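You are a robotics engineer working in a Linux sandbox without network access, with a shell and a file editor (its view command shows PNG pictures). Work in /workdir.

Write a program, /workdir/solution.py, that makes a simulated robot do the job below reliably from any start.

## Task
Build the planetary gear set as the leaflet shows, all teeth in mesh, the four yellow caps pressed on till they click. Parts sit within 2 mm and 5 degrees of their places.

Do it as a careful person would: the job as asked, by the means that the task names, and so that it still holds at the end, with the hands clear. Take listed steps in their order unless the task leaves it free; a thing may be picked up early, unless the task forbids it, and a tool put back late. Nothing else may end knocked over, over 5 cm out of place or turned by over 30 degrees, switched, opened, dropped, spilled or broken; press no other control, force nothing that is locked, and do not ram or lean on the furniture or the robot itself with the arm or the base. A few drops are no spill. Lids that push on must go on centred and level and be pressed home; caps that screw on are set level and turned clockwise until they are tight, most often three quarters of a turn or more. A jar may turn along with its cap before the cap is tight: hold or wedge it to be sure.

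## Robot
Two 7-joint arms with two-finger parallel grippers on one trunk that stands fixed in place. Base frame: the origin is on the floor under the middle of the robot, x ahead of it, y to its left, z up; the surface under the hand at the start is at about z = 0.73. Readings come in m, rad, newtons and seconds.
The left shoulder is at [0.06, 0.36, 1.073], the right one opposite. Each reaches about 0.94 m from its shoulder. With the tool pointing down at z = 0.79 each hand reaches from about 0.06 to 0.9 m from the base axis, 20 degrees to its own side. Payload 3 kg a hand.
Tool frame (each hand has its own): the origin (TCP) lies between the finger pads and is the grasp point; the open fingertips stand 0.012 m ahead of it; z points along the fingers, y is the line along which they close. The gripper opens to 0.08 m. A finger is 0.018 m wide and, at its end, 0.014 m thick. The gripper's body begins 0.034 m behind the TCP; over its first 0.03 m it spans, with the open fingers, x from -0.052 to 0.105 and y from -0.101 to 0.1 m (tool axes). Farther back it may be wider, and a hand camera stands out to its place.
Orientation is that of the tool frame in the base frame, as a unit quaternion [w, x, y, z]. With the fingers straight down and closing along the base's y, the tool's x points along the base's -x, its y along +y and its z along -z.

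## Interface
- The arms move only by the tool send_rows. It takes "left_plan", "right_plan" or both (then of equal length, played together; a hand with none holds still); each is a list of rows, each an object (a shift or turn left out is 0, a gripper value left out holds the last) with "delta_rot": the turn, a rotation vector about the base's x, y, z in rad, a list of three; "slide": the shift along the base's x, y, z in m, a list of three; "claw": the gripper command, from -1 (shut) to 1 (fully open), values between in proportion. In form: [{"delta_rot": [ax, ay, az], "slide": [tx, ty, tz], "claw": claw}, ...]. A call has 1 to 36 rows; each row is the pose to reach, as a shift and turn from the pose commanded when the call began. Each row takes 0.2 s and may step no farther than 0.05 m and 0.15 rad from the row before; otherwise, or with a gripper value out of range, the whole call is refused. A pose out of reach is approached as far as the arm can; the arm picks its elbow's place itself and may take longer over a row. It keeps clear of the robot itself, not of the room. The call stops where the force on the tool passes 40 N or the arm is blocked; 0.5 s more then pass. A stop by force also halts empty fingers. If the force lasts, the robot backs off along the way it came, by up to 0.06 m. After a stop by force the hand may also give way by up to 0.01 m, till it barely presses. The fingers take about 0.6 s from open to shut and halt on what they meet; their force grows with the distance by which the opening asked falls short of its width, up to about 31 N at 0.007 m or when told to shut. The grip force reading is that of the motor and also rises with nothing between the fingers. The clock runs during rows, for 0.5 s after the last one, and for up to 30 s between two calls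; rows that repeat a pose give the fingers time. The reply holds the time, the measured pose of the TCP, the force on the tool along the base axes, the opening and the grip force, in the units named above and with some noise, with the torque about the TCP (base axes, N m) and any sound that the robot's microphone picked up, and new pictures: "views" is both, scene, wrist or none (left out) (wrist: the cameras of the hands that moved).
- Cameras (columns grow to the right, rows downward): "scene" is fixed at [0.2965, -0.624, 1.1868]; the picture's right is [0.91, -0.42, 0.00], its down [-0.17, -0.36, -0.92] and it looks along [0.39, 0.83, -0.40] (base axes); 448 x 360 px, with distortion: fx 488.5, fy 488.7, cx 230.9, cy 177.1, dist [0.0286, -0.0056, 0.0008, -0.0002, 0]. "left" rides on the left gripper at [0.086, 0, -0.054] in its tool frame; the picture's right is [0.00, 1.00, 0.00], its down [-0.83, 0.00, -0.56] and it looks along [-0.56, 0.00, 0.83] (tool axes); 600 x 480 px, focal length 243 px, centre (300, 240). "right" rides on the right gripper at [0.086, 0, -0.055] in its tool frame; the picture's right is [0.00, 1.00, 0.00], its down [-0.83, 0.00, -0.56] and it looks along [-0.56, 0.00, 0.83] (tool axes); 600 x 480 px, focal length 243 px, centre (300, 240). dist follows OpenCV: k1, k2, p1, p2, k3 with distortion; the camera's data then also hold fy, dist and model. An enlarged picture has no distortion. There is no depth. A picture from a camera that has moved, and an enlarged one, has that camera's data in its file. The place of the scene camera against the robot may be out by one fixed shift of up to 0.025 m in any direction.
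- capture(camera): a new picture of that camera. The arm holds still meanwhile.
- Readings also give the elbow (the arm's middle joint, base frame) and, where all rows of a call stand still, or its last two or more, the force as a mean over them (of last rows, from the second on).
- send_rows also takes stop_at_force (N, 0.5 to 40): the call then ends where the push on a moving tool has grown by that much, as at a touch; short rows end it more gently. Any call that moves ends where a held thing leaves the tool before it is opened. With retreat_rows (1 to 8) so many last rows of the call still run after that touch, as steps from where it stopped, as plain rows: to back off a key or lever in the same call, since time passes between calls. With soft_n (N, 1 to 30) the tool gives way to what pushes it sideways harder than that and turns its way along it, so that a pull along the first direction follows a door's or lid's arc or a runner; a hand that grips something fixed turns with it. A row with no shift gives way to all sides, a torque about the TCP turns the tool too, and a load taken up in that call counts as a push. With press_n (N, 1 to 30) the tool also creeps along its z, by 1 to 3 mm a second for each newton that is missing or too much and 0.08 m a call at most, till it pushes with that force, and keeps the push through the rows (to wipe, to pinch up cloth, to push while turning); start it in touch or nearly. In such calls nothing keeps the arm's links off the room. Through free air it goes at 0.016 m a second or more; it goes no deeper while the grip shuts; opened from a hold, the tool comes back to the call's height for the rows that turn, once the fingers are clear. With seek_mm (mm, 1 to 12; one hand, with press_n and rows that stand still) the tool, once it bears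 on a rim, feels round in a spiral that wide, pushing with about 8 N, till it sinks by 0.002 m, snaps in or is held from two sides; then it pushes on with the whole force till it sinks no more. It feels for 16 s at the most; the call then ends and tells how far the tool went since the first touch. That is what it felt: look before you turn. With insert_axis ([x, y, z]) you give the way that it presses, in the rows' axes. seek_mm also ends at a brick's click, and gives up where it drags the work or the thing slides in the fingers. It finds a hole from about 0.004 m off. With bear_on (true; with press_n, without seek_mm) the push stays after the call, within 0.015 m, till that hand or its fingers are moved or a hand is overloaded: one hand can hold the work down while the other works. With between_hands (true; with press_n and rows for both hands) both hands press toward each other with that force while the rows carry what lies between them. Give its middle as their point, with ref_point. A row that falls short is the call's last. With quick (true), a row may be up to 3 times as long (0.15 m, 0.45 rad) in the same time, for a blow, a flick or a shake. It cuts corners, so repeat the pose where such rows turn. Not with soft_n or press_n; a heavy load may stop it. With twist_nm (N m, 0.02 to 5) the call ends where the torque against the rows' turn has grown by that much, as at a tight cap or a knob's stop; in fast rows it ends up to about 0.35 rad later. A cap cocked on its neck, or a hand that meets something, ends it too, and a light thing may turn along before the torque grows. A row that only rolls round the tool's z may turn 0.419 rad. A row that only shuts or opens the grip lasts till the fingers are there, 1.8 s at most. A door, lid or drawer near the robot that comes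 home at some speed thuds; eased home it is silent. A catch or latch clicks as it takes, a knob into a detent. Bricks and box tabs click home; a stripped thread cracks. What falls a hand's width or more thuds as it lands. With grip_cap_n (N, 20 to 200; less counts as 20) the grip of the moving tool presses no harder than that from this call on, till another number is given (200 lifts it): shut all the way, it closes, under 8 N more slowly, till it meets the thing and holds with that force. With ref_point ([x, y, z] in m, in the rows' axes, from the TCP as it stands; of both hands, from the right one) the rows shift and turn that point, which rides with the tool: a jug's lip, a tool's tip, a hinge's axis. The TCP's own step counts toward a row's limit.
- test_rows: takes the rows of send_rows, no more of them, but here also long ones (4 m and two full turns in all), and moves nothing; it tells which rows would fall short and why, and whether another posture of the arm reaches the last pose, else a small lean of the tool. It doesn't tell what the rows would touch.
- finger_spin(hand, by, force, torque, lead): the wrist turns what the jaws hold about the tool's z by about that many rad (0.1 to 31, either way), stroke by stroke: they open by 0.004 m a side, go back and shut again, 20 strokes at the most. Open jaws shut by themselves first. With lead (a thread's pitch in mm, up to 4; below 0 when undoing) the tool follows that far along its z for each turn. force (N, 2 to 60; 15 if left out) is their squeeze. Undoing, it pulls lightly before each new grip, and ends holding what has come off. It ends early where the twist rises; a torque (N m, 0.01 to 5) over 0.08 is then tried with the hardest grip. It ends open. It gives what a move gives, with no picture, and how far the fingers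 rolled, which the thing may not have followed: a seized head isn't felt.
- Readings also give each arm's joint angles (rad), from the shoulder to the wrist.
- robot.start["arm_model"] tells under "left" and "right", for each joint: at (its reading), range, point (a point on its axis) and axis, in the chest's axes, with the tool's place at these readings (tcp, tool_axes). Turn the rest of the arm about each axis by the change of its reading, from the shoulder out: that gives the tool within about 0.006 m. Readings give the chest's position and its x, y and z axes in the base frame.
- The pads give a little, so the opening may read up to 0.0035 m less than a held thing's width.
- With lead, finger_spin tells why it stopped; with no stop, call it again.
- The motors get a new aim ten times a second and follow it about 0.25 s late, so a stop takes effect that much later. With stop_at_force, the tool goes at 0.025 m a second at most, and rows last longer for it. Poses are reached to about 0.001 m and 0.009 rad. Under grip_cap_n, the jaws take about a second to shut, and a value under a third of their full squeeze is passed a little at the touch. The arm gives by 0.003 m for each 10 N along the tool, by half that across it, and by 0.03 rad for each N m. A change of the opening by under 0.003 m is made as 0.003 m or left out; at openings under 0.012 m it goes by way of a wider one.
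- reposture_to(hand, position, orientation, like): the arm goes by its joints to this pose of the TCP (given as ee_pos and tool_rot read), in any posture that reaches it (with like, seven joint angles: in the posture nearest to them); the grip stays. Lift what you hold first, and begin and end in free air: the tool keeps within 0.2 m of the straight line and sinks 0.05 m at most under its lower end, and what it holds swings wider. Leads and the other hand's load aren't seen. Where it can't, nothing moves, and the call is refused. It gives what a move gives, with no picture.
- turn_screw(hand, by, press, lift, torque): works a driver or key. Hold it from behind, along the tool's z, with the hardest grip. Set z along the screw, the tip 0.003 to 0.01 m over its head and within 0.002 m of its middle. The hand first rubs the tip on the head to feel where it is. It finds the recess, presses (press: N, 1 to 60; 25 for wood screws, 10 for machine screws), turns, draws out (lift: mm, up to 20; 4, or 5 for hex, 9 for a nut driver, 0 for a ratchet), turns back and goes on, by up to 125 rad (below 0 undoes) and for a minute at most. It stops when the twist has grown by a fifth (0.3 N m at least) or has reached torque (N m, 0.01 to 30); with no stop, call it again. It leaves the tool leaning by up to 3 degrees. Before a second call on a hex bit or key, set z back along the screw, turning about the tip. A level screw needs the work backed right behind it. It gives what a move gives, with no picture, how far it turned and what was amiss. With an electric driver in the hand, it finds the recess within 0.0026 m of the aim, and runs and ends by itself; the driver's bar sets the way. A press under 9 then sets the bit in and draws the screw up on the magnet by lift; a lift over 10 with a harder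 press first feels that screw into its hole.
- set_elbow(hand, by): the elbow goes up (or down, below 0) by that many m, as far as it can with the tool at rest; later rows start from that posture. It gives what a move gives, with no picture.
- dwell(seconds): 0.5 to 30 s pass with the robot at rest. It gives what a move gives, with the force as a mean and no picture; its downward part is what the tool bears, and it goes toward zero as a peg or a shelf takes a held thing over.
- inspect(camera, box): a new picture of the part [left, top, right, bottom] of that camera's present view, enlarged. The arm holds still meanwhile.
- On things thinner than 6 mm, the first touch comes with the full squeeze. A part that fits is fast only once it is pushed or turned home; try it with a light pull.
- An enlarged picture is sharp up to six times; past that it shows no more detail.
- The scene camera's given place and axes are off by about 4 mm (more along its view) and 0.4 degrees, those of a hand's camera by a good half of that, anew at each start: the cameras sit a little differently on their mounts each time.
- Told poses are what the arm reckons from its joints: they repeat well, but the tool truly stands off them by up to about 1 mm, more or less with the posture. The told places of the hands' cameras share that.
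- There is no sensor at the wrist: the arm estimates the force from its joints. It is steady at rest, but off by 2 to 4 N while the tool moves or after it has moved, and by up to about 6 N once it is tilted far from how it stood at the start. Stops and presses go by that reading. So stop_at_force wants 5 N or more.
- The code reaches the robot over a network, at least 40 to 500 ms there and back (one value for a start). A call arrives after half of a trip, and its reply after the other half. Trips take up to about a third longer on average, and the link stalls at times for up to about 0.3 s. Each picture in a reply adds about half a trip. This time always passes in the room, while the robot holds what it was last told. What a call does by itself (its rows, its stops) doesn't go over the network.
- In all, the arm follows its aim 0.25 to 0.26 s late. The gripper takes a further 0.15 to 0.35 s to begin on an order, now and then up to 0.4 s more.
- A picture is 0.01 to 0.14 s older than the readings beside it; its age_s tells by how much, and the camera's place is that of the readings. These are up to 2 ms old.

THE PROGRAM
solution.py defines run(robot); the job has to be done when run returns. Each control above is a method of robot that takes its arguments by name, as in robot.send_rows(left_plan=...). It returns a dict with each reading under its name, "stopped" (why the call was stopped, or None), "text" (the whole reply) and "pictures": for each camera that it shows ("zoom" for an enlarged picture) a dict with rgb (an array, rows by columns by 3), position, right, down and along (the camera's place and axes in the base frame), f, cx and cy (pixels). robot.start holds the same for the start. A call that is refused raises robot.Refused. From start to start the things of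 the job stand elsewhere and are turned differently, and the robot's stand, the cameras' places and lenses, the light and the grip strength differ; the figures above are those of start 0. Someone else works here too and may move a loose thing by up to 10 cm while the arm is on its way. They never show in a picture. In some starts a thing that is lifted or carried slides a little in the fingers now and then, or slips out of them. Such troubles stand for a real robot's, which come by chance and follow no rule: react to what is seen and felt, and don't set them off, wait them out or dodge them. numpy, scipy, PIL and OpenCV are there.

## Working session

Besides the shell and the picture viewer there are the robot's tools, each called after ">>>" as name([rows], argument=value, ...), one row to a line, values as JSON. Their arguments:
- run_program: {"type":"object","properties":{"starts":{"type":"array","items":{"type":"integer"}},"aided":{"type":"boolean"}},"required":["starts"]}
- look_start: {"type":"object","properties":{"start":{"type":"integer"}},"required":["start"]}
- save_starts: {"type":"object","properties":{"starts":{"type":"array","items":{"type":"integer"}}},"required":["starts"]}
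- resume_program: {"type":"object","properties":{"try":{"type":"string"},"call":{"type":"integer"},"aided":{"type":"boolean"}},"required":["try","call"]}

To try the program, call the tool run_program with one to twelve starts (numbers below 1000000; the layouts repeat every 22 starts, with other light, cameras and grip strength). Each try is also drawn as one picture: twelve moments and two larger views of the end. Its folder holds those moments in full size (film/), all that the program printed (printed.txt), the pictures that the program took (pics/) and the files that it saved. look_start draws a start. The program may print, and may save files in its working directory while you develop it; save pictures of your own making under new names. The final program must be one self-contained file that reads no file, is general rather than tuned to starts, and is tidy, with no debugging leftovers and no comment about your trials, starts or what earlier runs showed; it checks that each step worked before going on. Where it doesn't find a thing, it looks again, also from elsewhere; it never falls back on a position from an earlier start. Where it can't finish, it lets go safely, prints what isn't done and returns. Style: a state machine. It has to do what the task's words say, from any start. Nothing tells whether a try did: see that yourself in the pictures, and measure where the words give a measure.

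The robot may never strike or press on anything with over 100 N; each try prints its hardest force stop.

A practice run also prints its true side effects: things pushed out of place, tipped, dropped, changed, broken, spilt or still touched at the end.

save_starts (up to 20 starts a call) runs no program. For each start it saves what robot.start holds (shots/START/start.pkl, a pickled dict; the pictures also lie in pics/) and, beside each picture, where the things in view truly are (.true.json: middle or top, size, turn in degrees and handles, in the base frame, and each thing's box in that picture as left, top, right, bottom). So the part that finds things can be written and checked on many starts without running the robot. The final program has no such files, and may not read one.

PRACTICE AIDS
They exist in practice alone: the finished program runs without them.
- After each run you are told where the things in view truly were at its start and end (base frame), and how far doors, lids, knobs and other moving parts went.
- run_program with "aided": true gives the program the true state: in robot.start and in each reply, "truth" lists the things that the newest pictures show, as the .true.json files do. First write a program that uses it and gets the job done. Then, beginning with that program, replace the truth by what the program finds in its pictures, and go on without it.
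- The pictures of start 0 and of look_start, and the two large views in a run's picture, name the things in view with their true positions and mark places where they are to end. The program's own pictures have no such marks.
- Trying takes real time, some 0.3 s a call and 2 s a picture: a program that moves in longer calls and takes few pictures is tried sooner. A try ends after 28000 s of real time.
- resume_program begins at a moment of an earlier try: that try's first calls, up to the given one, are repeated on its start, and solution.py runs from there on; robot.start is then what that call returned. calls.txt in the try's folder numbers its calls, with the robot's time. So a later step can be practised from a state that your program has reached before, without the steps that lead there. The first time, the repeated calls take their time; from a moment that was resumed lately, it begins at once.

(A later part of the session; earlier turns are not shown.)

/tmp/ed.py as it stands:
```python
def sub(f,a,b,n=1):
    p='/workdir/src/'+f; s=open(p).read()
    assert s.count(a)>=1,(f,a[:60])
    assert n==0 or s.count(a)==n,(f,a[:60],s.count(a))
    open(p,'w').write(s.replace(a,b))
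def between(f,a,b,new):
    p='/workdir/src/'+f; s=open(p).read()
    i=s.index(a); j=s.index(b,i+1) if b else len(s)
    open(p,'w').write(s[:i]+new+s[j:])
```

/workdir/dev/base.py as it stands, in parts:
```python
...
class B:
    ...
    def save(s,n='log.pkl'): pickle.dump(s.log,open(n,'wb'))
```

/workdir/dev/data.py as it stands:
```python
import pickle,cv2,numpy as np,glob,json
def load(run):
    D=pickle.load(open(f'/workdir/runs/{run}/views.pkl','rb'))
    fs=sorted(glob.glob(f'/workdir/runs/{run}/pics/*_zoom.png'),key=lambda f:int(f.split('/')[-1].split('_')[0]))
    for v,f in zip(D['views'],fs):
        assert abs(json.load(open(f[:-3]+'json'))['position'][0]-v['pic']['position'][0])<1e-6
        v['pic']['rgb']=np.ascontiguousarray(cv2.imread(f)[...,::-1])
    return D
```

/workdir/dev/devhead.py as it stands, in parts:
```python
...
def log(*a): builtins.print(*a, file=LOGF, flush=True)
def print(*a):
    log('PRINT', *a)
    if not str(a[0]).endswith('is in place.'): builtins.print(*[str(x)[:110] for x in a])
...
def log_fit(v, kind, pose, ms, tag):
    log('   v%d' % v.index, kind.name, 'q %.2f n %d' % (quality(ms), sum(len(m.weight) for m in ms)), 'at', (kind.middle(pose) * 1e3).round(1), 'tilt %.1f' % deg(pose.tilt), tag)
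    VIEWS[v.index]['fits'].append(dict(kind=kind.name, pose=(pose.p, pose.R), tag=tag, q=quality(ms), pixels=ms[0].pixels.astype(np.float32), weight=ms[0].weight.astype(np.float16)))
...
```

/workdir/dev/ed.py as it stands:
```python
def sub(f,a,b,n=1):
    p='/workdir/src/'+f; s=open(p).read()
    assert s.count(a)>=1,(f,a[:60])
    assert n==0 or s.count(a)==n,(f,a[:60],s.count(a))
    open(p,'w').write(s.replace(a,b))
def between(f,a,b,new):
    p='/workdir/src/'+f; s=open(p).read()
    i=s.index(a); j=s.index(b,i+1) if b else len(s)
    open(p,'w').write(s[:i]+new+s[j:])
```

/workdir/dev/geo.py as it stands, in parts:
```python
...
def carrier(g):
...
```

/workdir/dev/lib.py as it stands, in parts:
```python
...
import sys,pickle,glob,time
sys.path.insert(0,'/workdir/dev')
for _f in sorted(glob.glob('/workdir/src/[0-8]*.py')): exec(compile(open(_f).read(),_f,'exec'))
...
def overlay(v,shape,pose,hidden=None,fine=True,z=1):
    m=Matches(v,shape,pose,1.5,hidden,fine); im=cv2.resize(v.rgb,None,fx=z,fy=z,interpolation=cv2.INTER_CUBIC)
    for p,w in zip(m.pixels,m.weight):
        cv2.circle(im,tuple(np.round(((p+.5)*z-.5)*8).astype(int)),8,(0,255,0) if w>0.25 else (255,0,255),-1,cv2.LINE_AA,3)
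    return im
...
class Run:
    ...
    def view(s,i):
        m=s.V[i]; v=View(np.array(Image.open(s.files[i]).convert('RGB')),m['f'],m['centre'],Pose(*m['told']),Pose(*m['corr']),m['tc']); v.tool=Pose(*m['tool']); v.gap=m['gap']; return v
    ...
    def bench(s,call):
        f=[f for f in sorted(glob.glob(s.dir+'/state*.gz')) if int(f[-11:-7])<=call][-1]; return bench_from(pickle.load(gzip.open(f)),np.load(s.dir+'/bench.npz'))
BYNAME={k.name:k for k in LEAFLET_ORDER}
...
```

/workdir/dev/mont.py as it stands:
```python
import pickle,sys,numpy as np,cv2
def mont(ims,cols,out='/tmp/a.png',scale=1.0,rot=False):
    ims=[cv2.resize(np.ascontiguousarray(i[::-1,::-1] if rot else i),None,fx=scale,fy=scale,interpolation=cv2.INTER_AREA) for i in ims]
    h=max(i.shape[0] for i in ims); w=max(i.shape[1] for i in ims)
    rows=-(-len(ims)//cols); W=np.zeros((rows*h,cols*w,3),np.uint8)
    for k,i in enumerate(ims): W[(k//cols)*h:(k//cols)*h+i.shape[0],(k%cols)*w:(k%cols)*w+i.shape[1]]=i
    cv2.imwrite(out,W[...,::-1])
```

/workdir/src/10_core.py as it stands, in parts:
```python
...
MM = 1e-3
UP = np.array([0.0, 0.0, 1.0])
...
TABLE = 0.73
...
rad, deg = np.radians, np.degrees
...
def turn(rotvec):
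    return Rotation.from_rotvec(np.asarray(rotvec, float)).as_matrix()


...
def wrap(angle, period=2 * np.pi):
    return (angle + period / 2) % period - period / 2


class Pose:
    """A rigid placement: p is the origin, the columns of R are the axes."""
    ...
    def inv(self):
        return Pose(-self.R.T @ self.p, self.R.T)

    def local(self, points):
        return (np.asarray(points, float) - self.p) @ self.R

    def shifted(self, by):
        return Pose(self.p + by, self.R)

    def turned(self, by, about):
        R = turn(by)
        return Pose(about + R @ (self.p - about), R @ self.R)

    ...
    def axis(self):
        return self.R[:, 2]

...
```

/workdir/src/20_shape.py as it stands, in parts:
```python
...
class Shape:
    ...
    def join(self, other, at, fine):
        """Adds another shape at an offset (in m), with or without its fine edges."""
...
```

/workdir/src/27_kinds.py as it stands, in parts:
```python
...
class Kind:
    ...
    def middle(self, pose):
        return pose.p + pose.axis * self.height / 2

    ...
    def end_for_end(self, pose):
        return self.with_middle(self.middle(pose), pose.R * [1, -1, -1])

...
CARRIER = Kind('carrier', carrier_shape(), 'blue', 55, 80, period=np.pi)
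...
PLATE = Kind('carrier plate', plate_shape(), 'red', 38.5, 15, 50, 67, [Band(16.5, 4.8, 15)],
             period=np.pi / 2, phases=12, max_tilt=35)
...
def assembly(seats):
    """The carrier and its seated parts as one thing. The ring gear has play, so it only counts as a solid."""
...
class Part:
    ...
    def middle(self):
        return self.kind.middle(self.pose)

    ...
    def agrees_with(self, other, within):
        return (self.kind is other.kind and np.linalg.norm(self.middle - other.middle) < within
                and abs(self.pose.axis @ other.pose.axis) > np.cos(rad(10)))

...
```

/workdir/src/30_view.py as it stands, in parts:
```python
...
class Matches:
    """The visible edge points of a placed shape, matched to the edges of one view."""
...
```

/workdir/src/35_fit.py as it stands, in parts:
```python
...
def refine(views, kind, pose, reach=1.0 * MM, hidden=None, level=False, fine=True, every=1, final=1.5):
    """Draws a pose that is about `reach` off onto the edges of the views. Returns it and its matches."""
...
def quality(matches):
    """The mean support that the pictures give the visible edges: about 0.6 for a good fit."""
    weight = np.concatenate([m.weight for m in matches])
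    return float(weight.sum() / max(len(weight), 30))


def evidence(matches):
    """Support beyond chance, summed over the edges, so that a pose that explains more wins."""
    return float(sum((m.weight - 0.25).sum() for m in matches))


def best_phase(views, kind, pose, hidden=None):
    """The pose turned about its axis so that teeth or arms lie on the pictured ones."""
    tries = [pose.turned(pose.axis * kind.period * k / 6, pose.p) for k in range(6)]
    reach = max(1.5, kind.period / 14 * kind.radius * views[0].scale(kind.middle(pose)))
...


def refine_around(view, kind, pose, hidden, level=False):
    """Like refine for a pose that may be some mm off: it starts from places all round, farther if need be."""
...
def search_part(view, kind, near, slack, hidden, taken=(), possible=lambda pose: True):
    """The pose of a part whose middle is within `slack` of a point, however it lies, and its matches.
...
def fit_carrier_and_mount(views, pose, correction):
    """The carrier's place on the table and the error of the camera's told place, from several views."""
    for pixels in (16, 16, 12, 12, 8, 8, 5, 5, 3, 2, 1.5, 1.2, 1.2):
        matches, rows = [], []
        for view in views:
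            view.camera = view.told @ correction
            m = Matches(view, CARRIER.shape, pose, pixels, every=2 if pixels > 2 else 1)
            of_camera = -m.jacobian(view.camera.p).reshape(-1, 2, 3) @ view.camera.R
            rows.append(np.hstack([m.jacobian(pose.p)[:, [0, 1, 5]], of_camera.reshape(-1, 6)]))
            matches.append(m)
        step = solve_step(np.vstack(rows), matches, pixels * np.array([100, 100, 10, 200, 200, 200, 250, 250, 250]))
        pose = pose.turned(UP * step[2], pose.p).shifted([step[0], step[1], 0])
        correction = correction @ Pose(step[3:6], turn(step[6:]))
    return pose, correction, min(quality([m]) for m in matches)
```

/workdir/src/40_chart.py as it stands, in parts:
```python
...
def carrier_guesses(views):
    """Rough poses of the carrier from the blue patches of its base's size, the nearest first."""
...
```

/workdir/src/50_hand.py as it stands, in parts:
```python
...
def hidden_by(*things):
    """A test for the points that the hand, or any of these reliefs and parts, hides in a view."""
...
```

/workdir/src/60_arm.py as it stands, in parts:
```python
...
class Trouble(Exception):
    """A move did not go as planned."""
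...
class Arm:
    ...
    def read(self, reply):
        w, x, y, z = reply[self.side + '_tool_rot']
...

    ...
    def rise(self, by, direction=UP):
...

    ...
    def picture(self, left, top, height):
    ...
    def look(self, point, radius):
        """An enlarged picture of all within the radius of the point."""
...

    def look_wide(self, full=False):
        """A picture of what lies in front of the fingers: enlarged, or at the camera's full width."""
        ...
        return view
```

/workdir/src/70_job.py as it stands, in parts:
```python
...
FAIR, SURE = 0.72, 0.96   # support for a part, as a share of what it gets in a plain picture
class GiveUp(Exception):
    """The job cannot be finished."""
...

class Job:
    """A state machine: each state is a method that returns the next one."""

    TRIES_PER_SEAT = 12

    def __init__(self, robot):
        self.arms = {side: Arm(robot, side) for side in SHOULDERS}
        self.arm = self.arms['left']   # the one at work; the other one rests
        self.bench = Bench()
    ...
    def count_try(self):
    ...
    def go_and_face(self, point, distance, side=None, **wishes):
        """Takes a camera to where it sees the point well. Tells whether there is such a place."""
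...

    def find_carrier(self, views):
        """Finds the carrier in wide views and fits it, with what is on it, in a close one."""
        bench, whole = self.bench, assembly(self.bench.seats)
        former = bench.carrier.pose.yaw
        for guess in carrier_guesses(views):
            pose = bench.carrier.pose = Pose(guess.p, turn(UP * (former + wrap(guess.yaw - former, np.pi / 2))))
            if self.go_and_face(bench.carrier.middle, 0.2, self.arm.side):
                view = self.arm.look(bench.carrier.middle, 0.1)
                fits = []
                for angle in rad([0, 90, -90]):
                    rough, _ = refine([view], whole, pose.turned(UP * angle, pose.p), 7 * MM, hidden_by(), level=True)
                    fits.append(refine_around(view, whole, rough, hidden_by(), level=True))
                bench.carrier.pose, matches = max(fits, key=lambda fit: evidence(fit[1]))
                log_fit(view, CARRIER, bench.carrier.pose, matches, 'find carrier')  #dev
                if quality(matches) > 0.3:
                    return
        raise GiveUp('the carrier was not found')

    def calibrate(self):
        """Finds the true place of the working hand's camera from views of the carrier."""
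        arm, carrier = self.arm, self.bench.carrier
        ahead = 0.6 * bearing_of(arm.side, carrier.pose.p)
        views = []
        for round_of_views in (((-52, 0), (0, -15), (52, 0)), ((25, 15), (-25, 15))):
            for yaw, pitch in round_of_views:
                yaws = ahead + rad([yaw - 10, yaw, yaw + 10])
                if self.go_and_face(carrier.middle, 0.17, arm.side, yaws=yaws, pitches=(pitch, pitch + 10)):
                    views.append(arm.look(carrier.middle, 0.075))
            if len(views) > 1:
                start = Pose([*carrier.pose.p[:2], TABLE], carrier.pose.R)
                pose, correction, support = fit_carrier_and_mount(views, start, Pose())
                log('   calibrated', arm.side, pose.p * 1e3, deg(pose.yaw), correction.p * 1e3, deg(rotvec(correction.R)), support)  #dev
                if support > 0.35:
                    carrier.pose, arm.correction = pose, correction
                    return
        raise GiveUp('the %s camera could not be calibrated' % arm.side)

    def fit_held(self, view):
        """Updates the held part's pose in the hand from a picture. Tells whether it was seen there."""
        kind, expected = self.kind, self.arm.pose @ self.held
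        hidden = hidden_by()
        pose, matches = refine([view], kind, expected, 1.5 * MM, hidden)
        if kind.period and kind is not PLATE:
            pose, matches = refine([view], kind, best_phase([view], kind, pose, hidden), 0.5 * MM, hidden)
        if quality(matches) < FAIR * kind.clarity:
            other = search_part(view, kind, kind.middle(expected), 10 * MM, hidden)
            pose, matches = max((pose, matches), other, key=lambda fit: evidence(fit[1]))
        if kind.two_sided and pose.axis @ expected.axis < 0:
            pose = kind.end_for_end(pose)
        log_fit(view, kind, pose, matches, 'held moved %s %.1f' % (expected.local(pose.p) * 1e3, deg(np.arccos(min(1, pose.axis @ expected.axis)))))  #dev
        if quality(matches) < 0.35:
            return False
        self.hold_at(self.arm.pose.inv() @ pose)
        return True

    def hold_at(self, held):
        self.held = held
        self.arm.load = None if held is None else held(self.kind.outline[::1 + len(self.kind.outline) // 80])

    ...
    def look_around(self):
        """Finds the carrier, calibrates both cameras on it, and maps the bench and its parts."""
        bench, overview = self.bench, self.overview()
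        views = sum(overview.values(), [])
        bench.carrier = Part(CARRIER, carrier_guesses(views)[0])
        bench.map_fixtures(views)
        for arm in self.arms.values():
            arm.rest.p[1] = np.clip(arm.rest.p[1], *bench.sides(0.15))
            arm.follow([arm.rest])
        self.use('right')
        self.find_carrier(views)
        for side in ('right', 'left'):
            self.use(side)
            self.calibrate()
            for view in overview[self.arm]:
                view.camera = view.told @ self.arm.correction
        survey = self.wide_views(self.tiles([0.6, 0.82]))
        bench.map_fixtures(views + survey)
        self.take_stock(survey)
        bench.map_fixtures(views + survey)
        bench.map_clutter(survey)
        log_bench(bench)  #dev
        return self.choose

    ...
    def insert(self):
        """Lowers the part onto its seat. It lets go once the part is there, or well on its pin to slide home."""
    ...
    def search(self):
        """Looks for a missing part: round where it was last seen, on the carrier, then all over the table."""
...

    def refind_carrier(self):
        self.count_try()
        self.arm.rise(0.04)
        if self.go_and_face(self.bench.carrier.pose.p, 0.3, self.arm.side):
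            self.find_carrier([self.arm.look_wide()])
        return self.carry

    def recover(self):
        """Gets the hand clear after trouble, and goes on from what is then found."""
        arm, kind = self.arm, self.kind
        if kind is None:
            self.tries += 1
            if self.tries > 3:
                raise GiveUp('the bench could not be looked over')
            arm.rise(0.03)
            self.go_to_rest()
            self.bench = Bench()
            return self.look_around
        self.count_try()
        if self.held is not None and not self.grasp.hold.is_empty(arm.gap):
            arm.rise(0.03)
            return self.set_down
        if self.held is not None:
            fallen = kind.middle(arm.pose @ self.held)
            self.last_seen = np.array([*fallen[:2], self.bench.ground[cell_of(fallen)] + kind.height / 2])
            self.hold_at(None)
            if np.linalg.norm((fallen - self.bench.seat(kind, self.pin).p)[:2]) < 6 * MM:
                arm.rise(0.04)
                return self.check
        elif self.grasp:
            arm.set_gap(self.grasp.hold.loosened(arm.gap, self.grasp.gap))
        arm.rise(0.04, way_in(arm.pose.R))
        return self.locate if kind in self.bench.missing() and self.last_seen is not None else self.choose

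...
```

View /tmp/a.png

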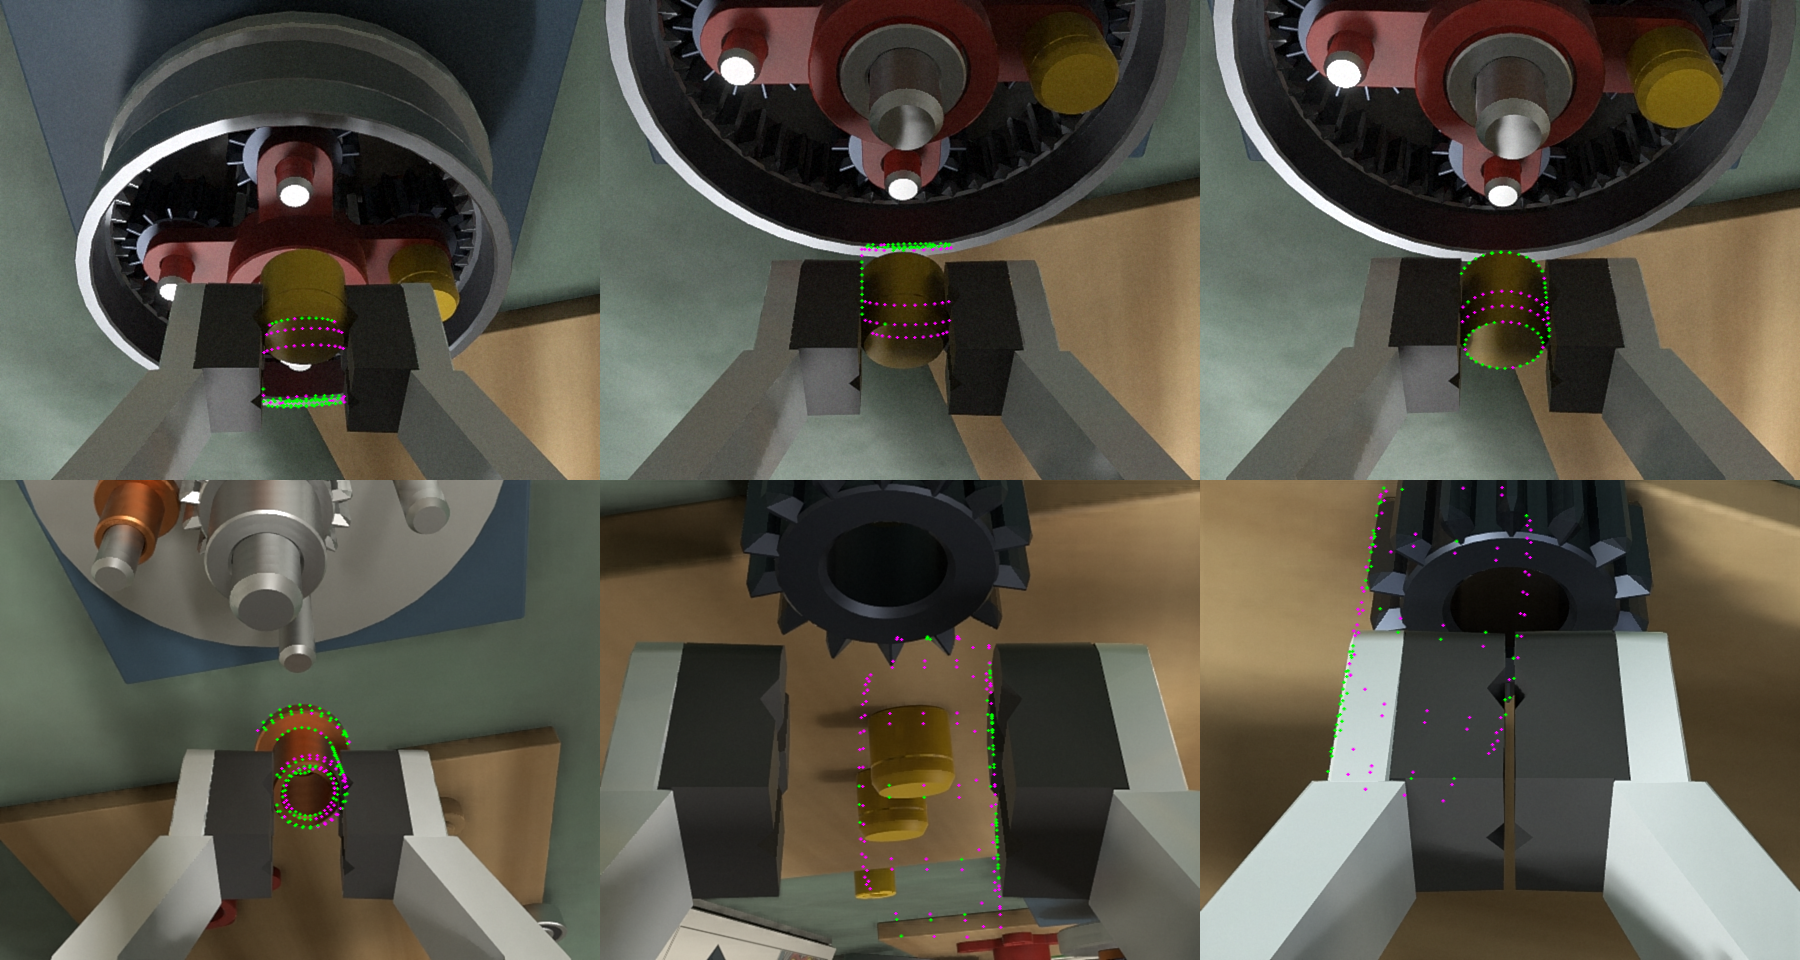

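```bash
cd /workdir; cp -r src backup/src_015; cat > /tmp/e.py <<'E'
import sys; sys.path.insert(0,'/workdir/dev')
from ed import *
between('70_job.py',"    def fit_held(self, view):","    def hold_at(self, held):",'''    def fit_held(self, view):
        """Updates the held part's pose in the hand from a picture. Tells whether it was seen there."""
        expected = self.arm.pose @ self.held
        pose, matches = fit_in_fingers(view, self.kind, expected)
        log_fit(view, self.kind, pose, matches, 'held moved %s %.1f' % (expected.local(pose.p) * 1e3, deg(np.arccos(min(1, pose.axis @ expected.axis)))))  #dev
        if quality(matches) < 0.35:
            return False
        self.hold_at(self.arm.pose.inv() @ pose)
        return True

''')
sub('70_job.py',"class Job:",'''def fit_in_fingers(view, kind, expected):
    """The pose of a held part, which may have slid or swung between the pads, and its matches."""
    hidden, closing = hidden_by(), view.tool.R[:, 1]

    def pinched(pose):
        shift = kind.middle(pose) - kind.middle(expected)
        return (np.linalg.norm(shift) < 10 * MM and abs(shift @ closing) < 4 * MM
                and abs(abs(pose.axis @ closing) - abs(expected.axis @ closing)) < 0.25)

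    def drawn_from(pose):
        pose, matches = refine([view], kind, pose, 1.5 * MM, hidden)
        if kind.period and kind is not PLATE:
            return refine([view], kind, best_phase([view], kind, pose, hidden), 0.5 * MM, hidden)
        return pose, matches

    def better(fit, other):
        clearly = quality(other[1]) > quality(fit[1]) + 0.04 and evidence(other[1]) > evidence(fit[1])
        return other if clearly and pinched(other[0]) else fit

    fit = functools.reduce(better, [drawn_from(expected.shifted(-UP * slide * MM)) for slide in (0, 3, 6)])
    if quality(fit[1]) < FAIR * kind.clarity:
        fit = better(fit, search_part(view, kind, kind.middle(expected), 10 * MM, hidden, possible=pinched))
    pose, matches = fit
    return kind.end_for_end(pose) if kind.two_sided and pose.axis @ expected.axis < 0 else pose, matches


class Job:''')
E
python3 /tmp/e.py; cat > dev/t12.py <<'E'
from lib import *
import re
rng=np.random.default_rng(0)
n=0;t=0
for d in sorted(sum([glob.glob('/workdir/runs/%s_start*'%a) for a in sys.argv[1:]],[])):
    r=Run(d.split('/')[-1]); held=None
    for i,m in enumerate(r.V):
        for f in m['fits']:
            if f['tag'].startswith('pregrasp'): held=None
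            if f['tag'].startswith('held'):
                kind=BYNAME[f['kind']]; old=Pose(*f['pose']); v=r.view(i)
                if held is not None:
                    exp=v.tool@held; t0=time.time(); pose,ms=fit_in_fingers(v,kind,exp); t+=time.time()-t0; n+=1
                    dd=np.linalg.norm(kind.middle(pose)-kind.middle(old))*1e3; a=deg(np.arccos(min(1,pose.axis@old.axis)))
                    if dd>0.6 or a>2: print(d.split('/')[-1],i,kind.name,'old q %.2f new q %.2f diff %.1f %.1f; new moved'%(f['q'],quality(ms),dd,a),exp.local(pose.p)*1e3,'%.1f'%deg(np.arccos(min(1,pose.axis@exp.axis))))
                    held=v.tool.inv()@pose
                elif f['q']>0.35: held=v.tool.inv()@old
print(n,t/n)
E
cd dev; (python3 t12.py 014 > /tmp/o1 &  python3 t12.py 015 > /tmp/o2; wait); cat /tmp/o1 /tmp/o2
```

```text
014_start26 156 pilot bearing old q 0.56 new q 0.64 diff 1.8 1.0; new moved [ 5.09  0.32 -0.81] 0.6
408 0.0941209968398599
015_start25 119 cap old q 0.45 new q 0.43 diff 14.1 155.1; new moved [ 0.35 -0.28 -0.39] 0.2
015_start25 120 cap old q 0.25 new q 0.56 diff 1.2 29.0; new moved [0.05 0.07 0.13] 0.3
015_start25 139 cap old q 0.40 new q 0.44 diff 6.6 44.3; new moved [ 0.29 -0.22 -0.13] 1.0
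015_start25 140 cap old q 0.34 new q 0.51 diff 7.3 6.6; new moved [-0.27  0.25  0.1 ] 0.7
015_start25 145 cap old q 0.47 new q 0.40 diff 13.0 42.7; new moved [ 0.48 -0.15 -0.21] 1.2
015_start25 146 cap old q 0.00 new q 0.50 diff 31.5 41.4; new moved [-0.5   0.15  0.15] 0.9
543 0.0958230460326755
```

```bash
cd /workdir; cat > dev/qstat.py <<'E'
import re,glob,sys,numpy as np,collections
Q=collections.defaultdict(list)
for d in sorted(sum([glob.glob(f'/workdir/runs/{n}_start*') for n in sys.argv[1:]],[])):
    st=''
    for l in open(d+'/log.txt'):
        if l.startswith('=='): st=l.split()[1]; kind=' '.join(l.split()[2:-7])
        m=re.match(r'\s+v(\d+) (.*) q (\S+) n (\d+) at .* tilt \S+ (held|carrier moved|seat off|find carrier|pregrasp)',l)
        if m: Q[m[5],kind].append((float(m[3]),d.split('/')[-1][2:].replace('_start','/')+':'+m[1]))
        m=re.match(r'\s+calibrated .* (\S+)$',l)
        if m: Q['cal',''].append((round(float(m[1]),2),d.split('/')[-1][2:].replace('_start','/')))
for k in sorted(Q): q=sorted(Q[k]); print(k,len(q),'median',q[len(q)//2][0],' '.join('%.2f(%s)'%x for x in q[:4]))
E
python3 dev/qstat.py 013 014 015
```

```text
('cal', '') 62 median 0.61 0.37(3/8) 0.48(3/19) 0.48(5/42) 0.53(3/8)
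('carrier moved', 'bush') 431 median 0.64 0.21(3/19:72) 0.29(3/10:78) 0.52(5/42:62) 0.53(4/33:78)
('carrier moved', 'cap') 453 median 0.55 0.20(3/10:127) 0.32(3/15:140) 0.34(3/15:141) 0.35(3/15:138)
('carrier moved', 'carrier plate') 106 median 0.54 0.43(4/33:123) 0.44(4/33:120) 0.44(4/33:121) 0.45(5/29:112)
('carrier moved', 'pilot bearing') 96 median 0.52 0.32(3/10:152) 0.42(4/33:166) 0.43(4/33:165) 0.43(4/33:167)
('carrier moved', 'planet gear') 439 median 0.63 0.20(3/10:90) 0.43(4/35:96) 0.47(4/35:95) 0.50(3/3:94)
('carrier moved', 'ring gear') 102 median 0.56 0.41(3/10:115) 0.46(4/33:115) 0.48(5/24:112) 0.48(5/25:101)
('carrier moved', 'sun gear') 97 median 0.7 0.59(3/19:48) 0.60(5/41:46) 0.61(5/41:47) 0.62(3/19:49)
('carrier moved', 'thrust ring') 89 median 0.72 0.63(5/31:42) 0.65(4/33:43) 0.65(4/33:44) 0.65(5/25:45)
('find carrier', 'None') 31 median 0.65 0.47(3/19:4) 0.53(4/22:4) 0.56(4/28:4) 0.59(3/2:4)
('find carrier', 'bush') 2 median 0.69 0.65(3/10:80) 0.69(3/19:74)
('find carrier', 'cap') 1 median 0.56 0.56(3/10:129)
('find carrier', 'planet gear') 1 median 0.64 0.64(3/10:92)
('held', 'bush') 459 median 0.65 0.42(4/33:63) 0.44(3/1:56) 0.45(3/8:64) 0.45(4/33:62)
('held', 'cap') 538 median 0.61 0.00(5/25:146) 0.25(5/25:120) 0.34(5/25:140) 0.37(4/35:126)
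('held', 'carrier plate') 137 median 0.6 0.34(4/33:122) 0.37(5/25:109) 0.37(5/29:114) 0.38(4/35:108)
('held', 'pilot bearing') 103 median 0.67 0.56(4/26:156) 0.59(3/1:160) 0.59(5/23:168) 0.60(4/33:165)
('held', 'planet gear') 457 median 0.62 0.27(4/33:93) 0.33(4/39:89) 0.46(5/43:82) 0.50(4/38:92)
('held', 'ring gear') 133 median 0.52 0.42(4/33:113) 0.42(4/33:116) 0.43(5/24:113) 0.43(5/25:103)
('held', 'sun gear') 106 median 0.63 0.48(5/24:51) 0.49(5/24:50) 0.55(4/26:43) 0.55(4/33:47)
('held', 'thrust ring') 89 median 0.69 0.56(5/25:44) 0.59(5/29:41) 0.60(5/25:45) 0.61(3/1:42)
('pregrasp', 'bush') 142 median 0.7 0.05(5/20:63) 0.07(4/39:50) 0.33(3/19:52) 0.37(3/10:74)
('pregrasp', 'cap') 168 median 0.76 0.09(4/27:135) 0.55(5/25:137) 0.56(5/41:132) 0.57(4/28:139)
('pregrasp', 'carrier plate') 34 median 0.7 0.60(4/33:118) 0.63(5/25:105) 0.64(5/29:109) 0.65(3/1:100)
('pregrasp', 'pilot bearing') 37 median 0.76 0.66(4/33:163) 0.70(4/33:157) 0.71(5/24:143) 0.72(4/26:154)
('pregrasp', 'planet gear') 149 median 0.62 0.03(5/41:90) 0.04(3/8:85) 0.04(4/28:81) 0.05(4/33:81)
('pregrasp', 'ring gear') 32 median 0.56 0.43(4/35:98) 0.49(4/33:112) 0.49(5/25:98) 0.51(3/1:94)
('pregrasp', 'sun gear') 40 median 0.65 0.13(3/2:48) 0.57(5/24:49) 0.58(3/19:46) 0.58(4/33:45)
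('pregrasp', 'thrust ring') 31 median 0.71 0.60(4/33:41) 0.64(5/25:43) 0.64(5/29:40) 0.65(5/24:44)
('seat off', 'bush') 124 median 0.66 0.54(4/33:71) 0.57(3/19:69) 0.57(4/35:69) 0.57(5/25:64)
('seat off', 'cap') 124 median 0.72 0.62(3/1:125) 0.62(3/8:131) 0.62(4/35:119) 0.62(5/25:136)
('seat off', 'carrier plate') 33 median 0.57 0.47(4/33:123) 0.50(5/29:115) 0.51(4/36:107) 0.51(5/24:121)
('seat off', 'pilot bearing') 31 median 0.65 0.57(4/33:168) 0.59(5/29:155) 0.60(4/36:135) 0.61(3/19:153)
('seat off', 'planet gear') 133 median 0.63 0.50(3/8:96) 0.50(5/29:91) 0.51(3/8:101) 0.53(3/10:102)
('seat off', 'ring gear') 31 median 0.57 0.51(4/33:117) 0.51(5/29:108) 0.53(3/7:100) 0.53(4/36:99)
('seat off', 'sun gear') 32 median 0.65 0.55(4/33:49) 0.56(5/25:52) 0.61(3/1:49) 0.61(4/36:48)
('seat off', 'thrust ring') 31 median 0.72 0.62(4/33:44) 0.64(5/23:45) 0.66(5/25:46) 0.67(3/19:45)
```

```bash
cd /workdir; grep -h calibrated runs/01[345]_start*/log.txt | awk '{printf "%s ", $NF}' | tr ' ' '\n' | cut -c1-4 | sort | tr '\n' ' '; grep calibrated runs/013_start8/log.txt runs/013_start19/log.txt runs/015_start42/log.txt; cd dev; python3 - <<'E'
from lib import *
r=Run('013_start8'); B=r.bench(200)
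ims=[]
for i in range(4,11):
    v=r.view(i); side=r.V[i]['side']
    corr=[Pose(*m['corr']) for m in r.V if m['side']==side][-1]; v.camera=v.told@corr
    pose=r.bench(130).carrier.pose if 0 else Pose(*pickle.load(gzip.open(sorted(glob.glob(r.dir+'/state*.gz'))[0]))['carrier'])
    print(i,side,quality([Matches(v,CARRIER.shape,pose,1.2)]))
    ims.append(overlay(v,CARRIER.shape,pose))
W=Image.new('RGB',(1800,960))
for i,im in enumerate(ims[1:]): W.paste(Image.fromarray(im).resize((600,480)),((i%3)*600,(i//3)*480))
W.save('/tmp/a.png')
E
```

```text
0.37 0.47 0.48 0.52 0.53 0.53 0.54 0.54 0.54 0.54 0.55 0.55 0.56 0.56 0.56 0.56 0.57 0.57 0.58 0.58 0.58 0.58 0.58 0.58 0.59 0.59 0.59 0.59 0.59 0.59 0.60 0.60 0.60 0.61 0.61 0.61 0.61 0.62 0.62 0.62 0.62 0.62 0.62 0.62 0.62 0.62 0.62 0.63 0.64 0.64 0.64 0.65 0.66 0.66 0.66 0.66 0.66 0.66 0.66 0.66 0.67 0.67 runs/013_start8/log.txt:   calibrated right [656.35  84.28 730.  ] -57.89931835508653 [ 0.63 -0.6   3.79] [-0.01 -0.3   0.37] 0.5297121810036148
runs/013_start8/log.txt:   calibrated left [656.22  83.23 730.  ] -58.0995012916096 [ 2.93 -0.92  0.58] [ 0.22 -0.52  0.39] 0.3718957406947697
runs/013_start19/log.txt:   calibrated right [668.99 209.84 730.  ] 5.544246287008736 [-1.09 -0.37  2.15] [ 0.03 -0.17  0.21] 0.4842142053936239
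runs/013_start19/log.txt:   calibrated left [669.33 212.38 730.  ] 5.648845461404076 [-0.15  1.43  0.34] [-0.09  0.25  0.06] 0.5461328433949981
runs/015_start42/log.txt:   calibrated right [601.1  134.77 730.  ] -171.83865001183017 [-1.29 -1.55 -2.75] [-0.16  0.05 -0.09] 0.47915947420534444
runs/015_start42/log.txt:   calibrated left [600.45 136.49 730.  ] -171.56103425008877 [-0.42 -2.12 -2.44] [-0.18  0.23 -0.27] 0.6646904280004855
4 right 0.28788333244427133
5 right 0.2823110284326219
6 right 0.26383793097803065
7 right 0.2827449512591745
8 left 0.6720195282898315
9 left 0.35806676504157464
10 left 0.625757482494117
```

View /tmp/a.png

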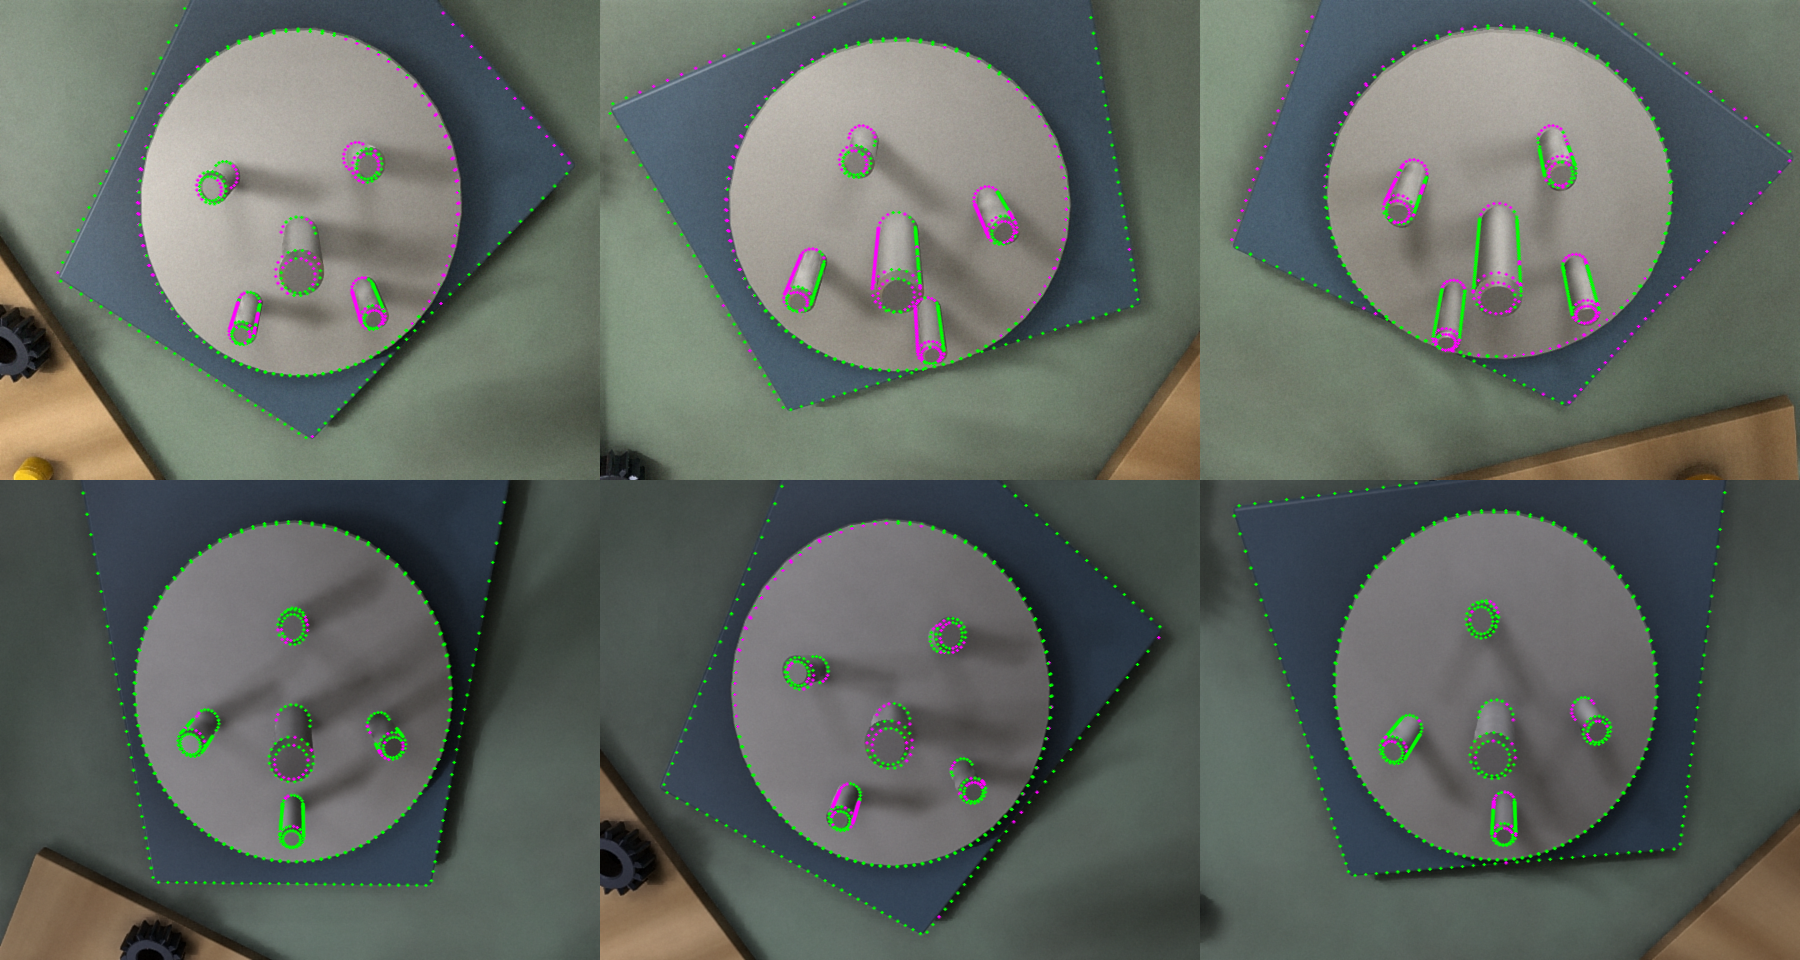

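```bash
cd /workdir; cat > dev/drops.py <<'E'
import re,glob,sys,numpy as np
for d in sorted(sum([glob.glob(f'/workdir/runs/{n}_start*') for n in sys.argv[1:]],[])):
    L=open(d+'/log.txt').read().split('\n'); car=None; grip=None; nt=0
    for k,l in enumerate(L):
        if l.startswith('=='): st=l.split()[1]; kind=' '.join(l.split()[2:-7]); nt+=st=='take'
        m=re.match(r'\s+v\d+ carrier q .* at \[(.*)\] tilt',l)
        if m: car=np.array(m[1].split(),float)
        m=re.match(r' #(\d+) . t(\d+) p \[(.*?)\]',l)
        if m:
            p=np.array(m[3].split(),float)
            if st=='take' and 'stop_at_force' in l: grip=p; tg=int(m[2])
            if 'left the t' in l:
                found=next((re.search(r'at \[(.*)\] tilt (\S+)',x) for x in L[k:] if 'pregrasp' in x),None)
                q=np.array(found[1].split(),float) if found else p
                print(d.split('/')[-1],nt,st,kind,'dt',int(m[2])-tg,'from grip %.0f, to carrier %.0f, h %.0f; landed %.0f from carrier z %.0f tilt %s'%(np.linalg.norm((p-grip)[:2]),np.linalg.norm((p-car)[:2]),p[2]-730,np.linalg.norm((q-car)[:2]),q[2]-730,found and found[2]))
E
python3 dev/drops.py 011 013 014 015; cat > dev/t13.py <<'E'
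from lib import *
for d in sorted(glob.glob('/workdir/runs/01[345]_start*'))[::2]:
    if not glob.glob(d+'/state*'): continue
    r=Run(d.split('/')[-1]); out=[]
    for idx in ((5,6,7),(8,9,10)):
        vs=[r.view(i) for i in idx]; pose=Pose(*r.V[4]['fits'][0]['pose']); pose.p[2]=TABLE
        pose,c,s=fit_carrier_and_mount(vs,pose,Pose())
        out.append('%.2f %.2f wrong %.2f'%(s,min(quality([Matches(v,CARRIER.shape,pose,3)]) for v in vs),max(quality([Matches(v,CARRIER.shape,pose.shifted([.003,.002,0]),3)]) for v in vs)))
    print(d[-12:],out)
E
cd dev; python3 t13.py
```

```text
011_start0 11 carry planet gear dt 6 from grip 171, to carrier 29, h 105; landed 137 from carrier z 8 tilt 0.3
011_start7 12 set_down ring gear dt 14 from grip 389, to carrier 134, h 129; landed 134 from carrier z 129 tilt None
013_start1 23 carry pilot bearing dt 6 from grip 163, to carrier 158, h 107; landed 212 from carrier z 15 tilt 0.2
013_start10 10 carry planet gear dt 5 from grip 18, to carrier 285, h 104; landed 301 from carrier z 16 tilt 0.4
013_start12 12 carry carrier plate dt 4 from grip 38, to carrier 268, h 113; landed 307 from carrier z 16 tilt 0.1
013_start8 19 carry pilot bearing dt 4 from grip 96, to carrier 141, h 107; landed 188 from carrier z 14 tilt 0.3
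013_start8 20 carry pilot bearing dt 4 from grip 10, to carrier 179, h 106; landed 191 from carrier z 14 tilt 0.2
013_start9 7 take planet gear dt 3 from grip 1, to carrier 207, h 43; landed 207 from carrier z 16 tilt 0.4
013_start9 10 carry planet gear dt 5 from grip 36, to carrier 206, h 106; landed 275 from carrier z 16 tilt 0.4
014_start22 19 carry pilot bearing dt 5 from grip 211, to carrier 150, h 76; landed 204 from carrier z 14 tilt 0.1
014_start26 3 take sun gear dt 3 from grip 0, to carrier 277, h 49; landed 276 from carrier z 16 tilt 0.1
014_start26 4 carry sun gear dt 5 from grip 203, to carrier 74, h 114; landed 170 from carrier z 16 tilt 110.1
014_start27 2 carry sun gear dt 7 from grip 133, to carrier 218, h 78; landed 275 from carrier z 25 tilt 0.1
014_start27 16 carry carrier plate dt 7 from grip 47, to carrier 126, h 79; landed 150 from carrier z 13 tilt 8.4
014_start33 11 set_down planet gear dt 4 from grip 7, to carrier 401, h 39; landed 404 from carrier z 13 tilt 21.9
014_start33 23 carry pilot bearing dt 4 from grip 95, to carrier 217, h 61; landed 271 from carrier z 14 tilt 0.2
014_start36 9 carry planet gear dt 5 from grip 127, to carrier 202, h 66; landed 239 from carrier z 16 tilt 0.4
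014_start38 9 carry planet gear dt 5 from grip 254, to carrier 145, h 80; landed 192 from carrier z 16 tilt 0.3
014_start39 10 set_down planet gear dt 5 from grip 7, to carrier 256, h 43; landed 259 from carrier z 16 tilt 0.3
015_start23 12 take carrier plate dt 3 from grip 0, to carrier 247, h 48; landed 247 from carrier z 16 tilt 0.1
015_start23 21 set_down cap dt 7 from grip 166, to carrier 212, h 33; landed 244 from carrier z 7 tilt 179.7
015_start24 9 carry planet gear dt 5 from grip 156, to carrier 255, h 61; landed 326 from carrier z 16 tilt 0.4
015_start29 8 carry planet gear dt 5 from grip 73, to carrier 140, h 65; landed 173 from carrier z 16 tilt 0.4
015_start29 11 carry planet gear dt 6 from grip 225, to carrier 81, h 90; landed 130 from carrier z 16 tilt 0.3
015_start30 9 take planet gear dt 3 from grip 0, to carrier 261, h 44; landed 261 from carrier z 16 tilt 0.4
015_start42 2 take sun gear dt 4 from grip 1, to carrier 186, h 54; landed 191 from carrier z 16 tilt 0.1
s/013_start1 ['0.62 0.71 wrong 0.27', '0.61 0.69 wrong 0.23']
/013_start12 ['0.66 0.75 wrong 0.24', '0.59 0.68 wrong 0.23']
/013_start19 ['0.48 0.61 wrong 0.37', '0.55 0.64 wrong 0.23']
s/013_start3 ['0.54 0.66 wrong 0.23', '0.66 0.75 wrong 0.27']
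s/013_start8 ['0.53 0.63 wrong 0.27', '0.37 0.65 wrong 0.28']
/014_start22 ['0.56 0.63 wrong 0.38', '0.63 0.73 wrong 0.29']
/014_start27 ['0.66 0.75 wrong 0.25', '0.62 0.71 wrong 0.22']
/014_start33 ['0.66 0.74 wrong 0.28', '0.53 0.61 wrong 0.21']
/014_start36 ['0.65 0.76 wrong 0.25', '0.62 0.70 wrong 0.22']
/014_start39 ['0.59 0.71 wrong 0.32', '0.65 0.74 wrong 0.25']
/015_start20 ['0.60 0.69 wrong 0.26', '0.67 0.76 wrong 0.27']
/015_start23 ['0.58 0.74 wrong 0.32', '0.59 0.68 wrong 0.24']
/015_start25 ['0.60 0.69 wrong 0.24', '0.56 0.63 wrong 0.22']
/015_start30 ['0.59 0.71 wrong 0.31', '0.66 0.77 wrong 0.29']
/015_start40 ['0.54 0.67 wrong 0.34', '0.63 0.72 wrong 0.25']
/015_start42 ['0.48 0.57 wrong 0.23', '0.66 0.75 wrong 0.27']
```

```bash
cd /workdir; cat > /tmp/e.py <<'E'
import sys; sys.path.insert(0,'/workdir/dev')
from ed import *
sub('35_fit.py',"    return pose, correction, min(quality([m]) for m in matches)","    return pose, correction, min(quality([Matches(view, CARRIER.shape, pose, 3)]) for view in views)")
sub('35_fit.py','''"""The carrier's place on the table and the error of the camera's told place, from several views."""''','''"""The carrier's place on the table, the error of the camera's told place, and the least support in any view."""''')
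sub('70_job.py',"if support > 0.35:\n                    carrier.pose","if support > 0.45:\n                    carrier.pose")
sub('70_job.py',"raise GiveUp('the %s camera could not be calibrated' % arm.side)","raise Trouble('the %s camera could not be calibrated' % arm.side)")
between('70_job.py',"    def find_carrier(self, views):","    def calibrate(self):",'''    def find_carrier(self, views):
        """Finds the carrier in wide views and fits it, with what is on it, in a close one. Tells whether it did."""
        carrier, whole = self.bench.carrier, assembly(self.bench.seats)
        former = carrier.pose
        for guess in carrier_guesses(views):
            pose = carrier.pose = Pose(guess.p, turn(UP * (former.yaw + wrap(guess.yaw - former.yaw, np.pi / 2))))
            if self.go_and_face(carrier.middle, 0.2, self.arm.side):
                view = self.arm.look(carrier.middle, 0.1)
                fits = []
                for angle in rad([0, 90, -90]):
                    rough, _ = refine([view], whole, pose.turned(UP * angle, pose.p), 7 * MM, hidden_by(), level=True)
                    fits.append(refine_around(view, whole, rough, hidden_by(), level=True))
                carrier.pose, matches = max(fits, key=lambda fit: evidence(fit[1]))
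                log_fit(view, CARRIER, carrier.pose, matches, 'find carrier')  #dev
                if quality(matches) > 0.35:
                    return True
        carrier.pose = former
        return False

''')
sub('70_job.py',"""        self.find_carrier(views)
        for side""","""        if not self.find_carrier(views):
            raise Trouble('the carrier was not found')
        for side""")
between('70_job.py',"    def refind_carrier(self):","    def recover(self):",'''    def refind_carrier(self):
        """Looks for a carrier that has been moved: where it was, then farther and farther round that."""
        self.count_try()
        self.arm.rise(0.04)
        former = self.bench.carrier.pose.p
        for shift in ([0, 0, 0], [-0.06, 0.08, 0], [-0.06, -0.08, 0], [0.08, 0, 0]):
            if self.go_and_face(former + shift, 0.3, self.arm.side) and self.find_carrier([self.arm.look_wide()]):
                return self.carry
        raise Trouble('the carrier was not found')

''')
sub('70_job.py',"""        if quality(matches) < 0.35:
            return False
        self.hold_at""","""        as_expected = Part(self.kind, pose).agrees_with(Part(self.kind, expected), 1.5 * MM)
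        if quality(matches) < (0.25 if as_expected else 0.35):
            return False
        self.hold_at""")
E
python3 /tmp/e.py; for r in 015_start31 015_start20; do grep -E "^== choose" runs/$r/log.txt | cut -c4-60 | tr '\n' ';'; echo; done
```

```text
choose None None call 128 t 183.6 rt 258;choose thrust ring None call 147 t 217.9 rt 310;choose sun gear None call 165 t 246.0 rt 356;choose bush 1 call 185 t 279.7 rt 403;choose bush 0 call 203 t 308.1 rt 446;choose bush 2 call 222 t 336.3 rt 488;choose bush 3 call 240 t 363.2 rt 529;choose planet gear 1 call 258 t 387.2 rt 567;choose planet gear 0 call 276 t 414.9 rt 613;choose planet gear 2 call 294 t 444.3 rt 659;choose planet gear 3 call 312 t 471.6 rt 702;choose ring gear None call 332 t 508.3 rt 755;choose carrier plate None call 351 t 532.4 rt 789;choose cap 1 call 376 t 570.3 rt 848;choose cap 0 call 395 t 596.6 rt 901;choose cap 2 call 414 t 625.2 rt 954;choose cap 3 call 436 t 656.4 rt 1007;choose pilot bearing None call 455 t 684.5 rt 1046;
choose None None call 123 t 161.3 rt 230;choose thrust ring None call 142 t 195.1 rt 279;choose sun gear None call 160 t 226.1 rt 342;choose bush 2 call 179 t 258.5 rt 396;choose bush 1 call 197 t 283.7 rt 436;choose bush 3 call 217 t 321.1 rt 493;choose bush 0 call 231 t 339.2 rt 519;choose bush 0 call 250 t 373.2 rt 570;choose planet gear 2 call 269 t 405.1 rt 619;choose planet gear 1 call 290 t 440.6 rt 672;choose planet gear 3 call 316 t 481.1 rt 733;choose planet gear 0 call 339 t 524.0 rt 812;choose ring gear None call 358 t 558.8 rt 864;choose carrier plate None call 378 t 586.2 rt 902;choose cap 2 call 404 t 627.6 rt 968;choose cap 1 call 424 t 660.0 rt 1024;choose cap 3 call 443 t 690.0 rt 1075;choose cap 0 call 464 t 720.0 rt 1127;choose pilot bearing None call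 484 t 749.7 rt 1168;
```

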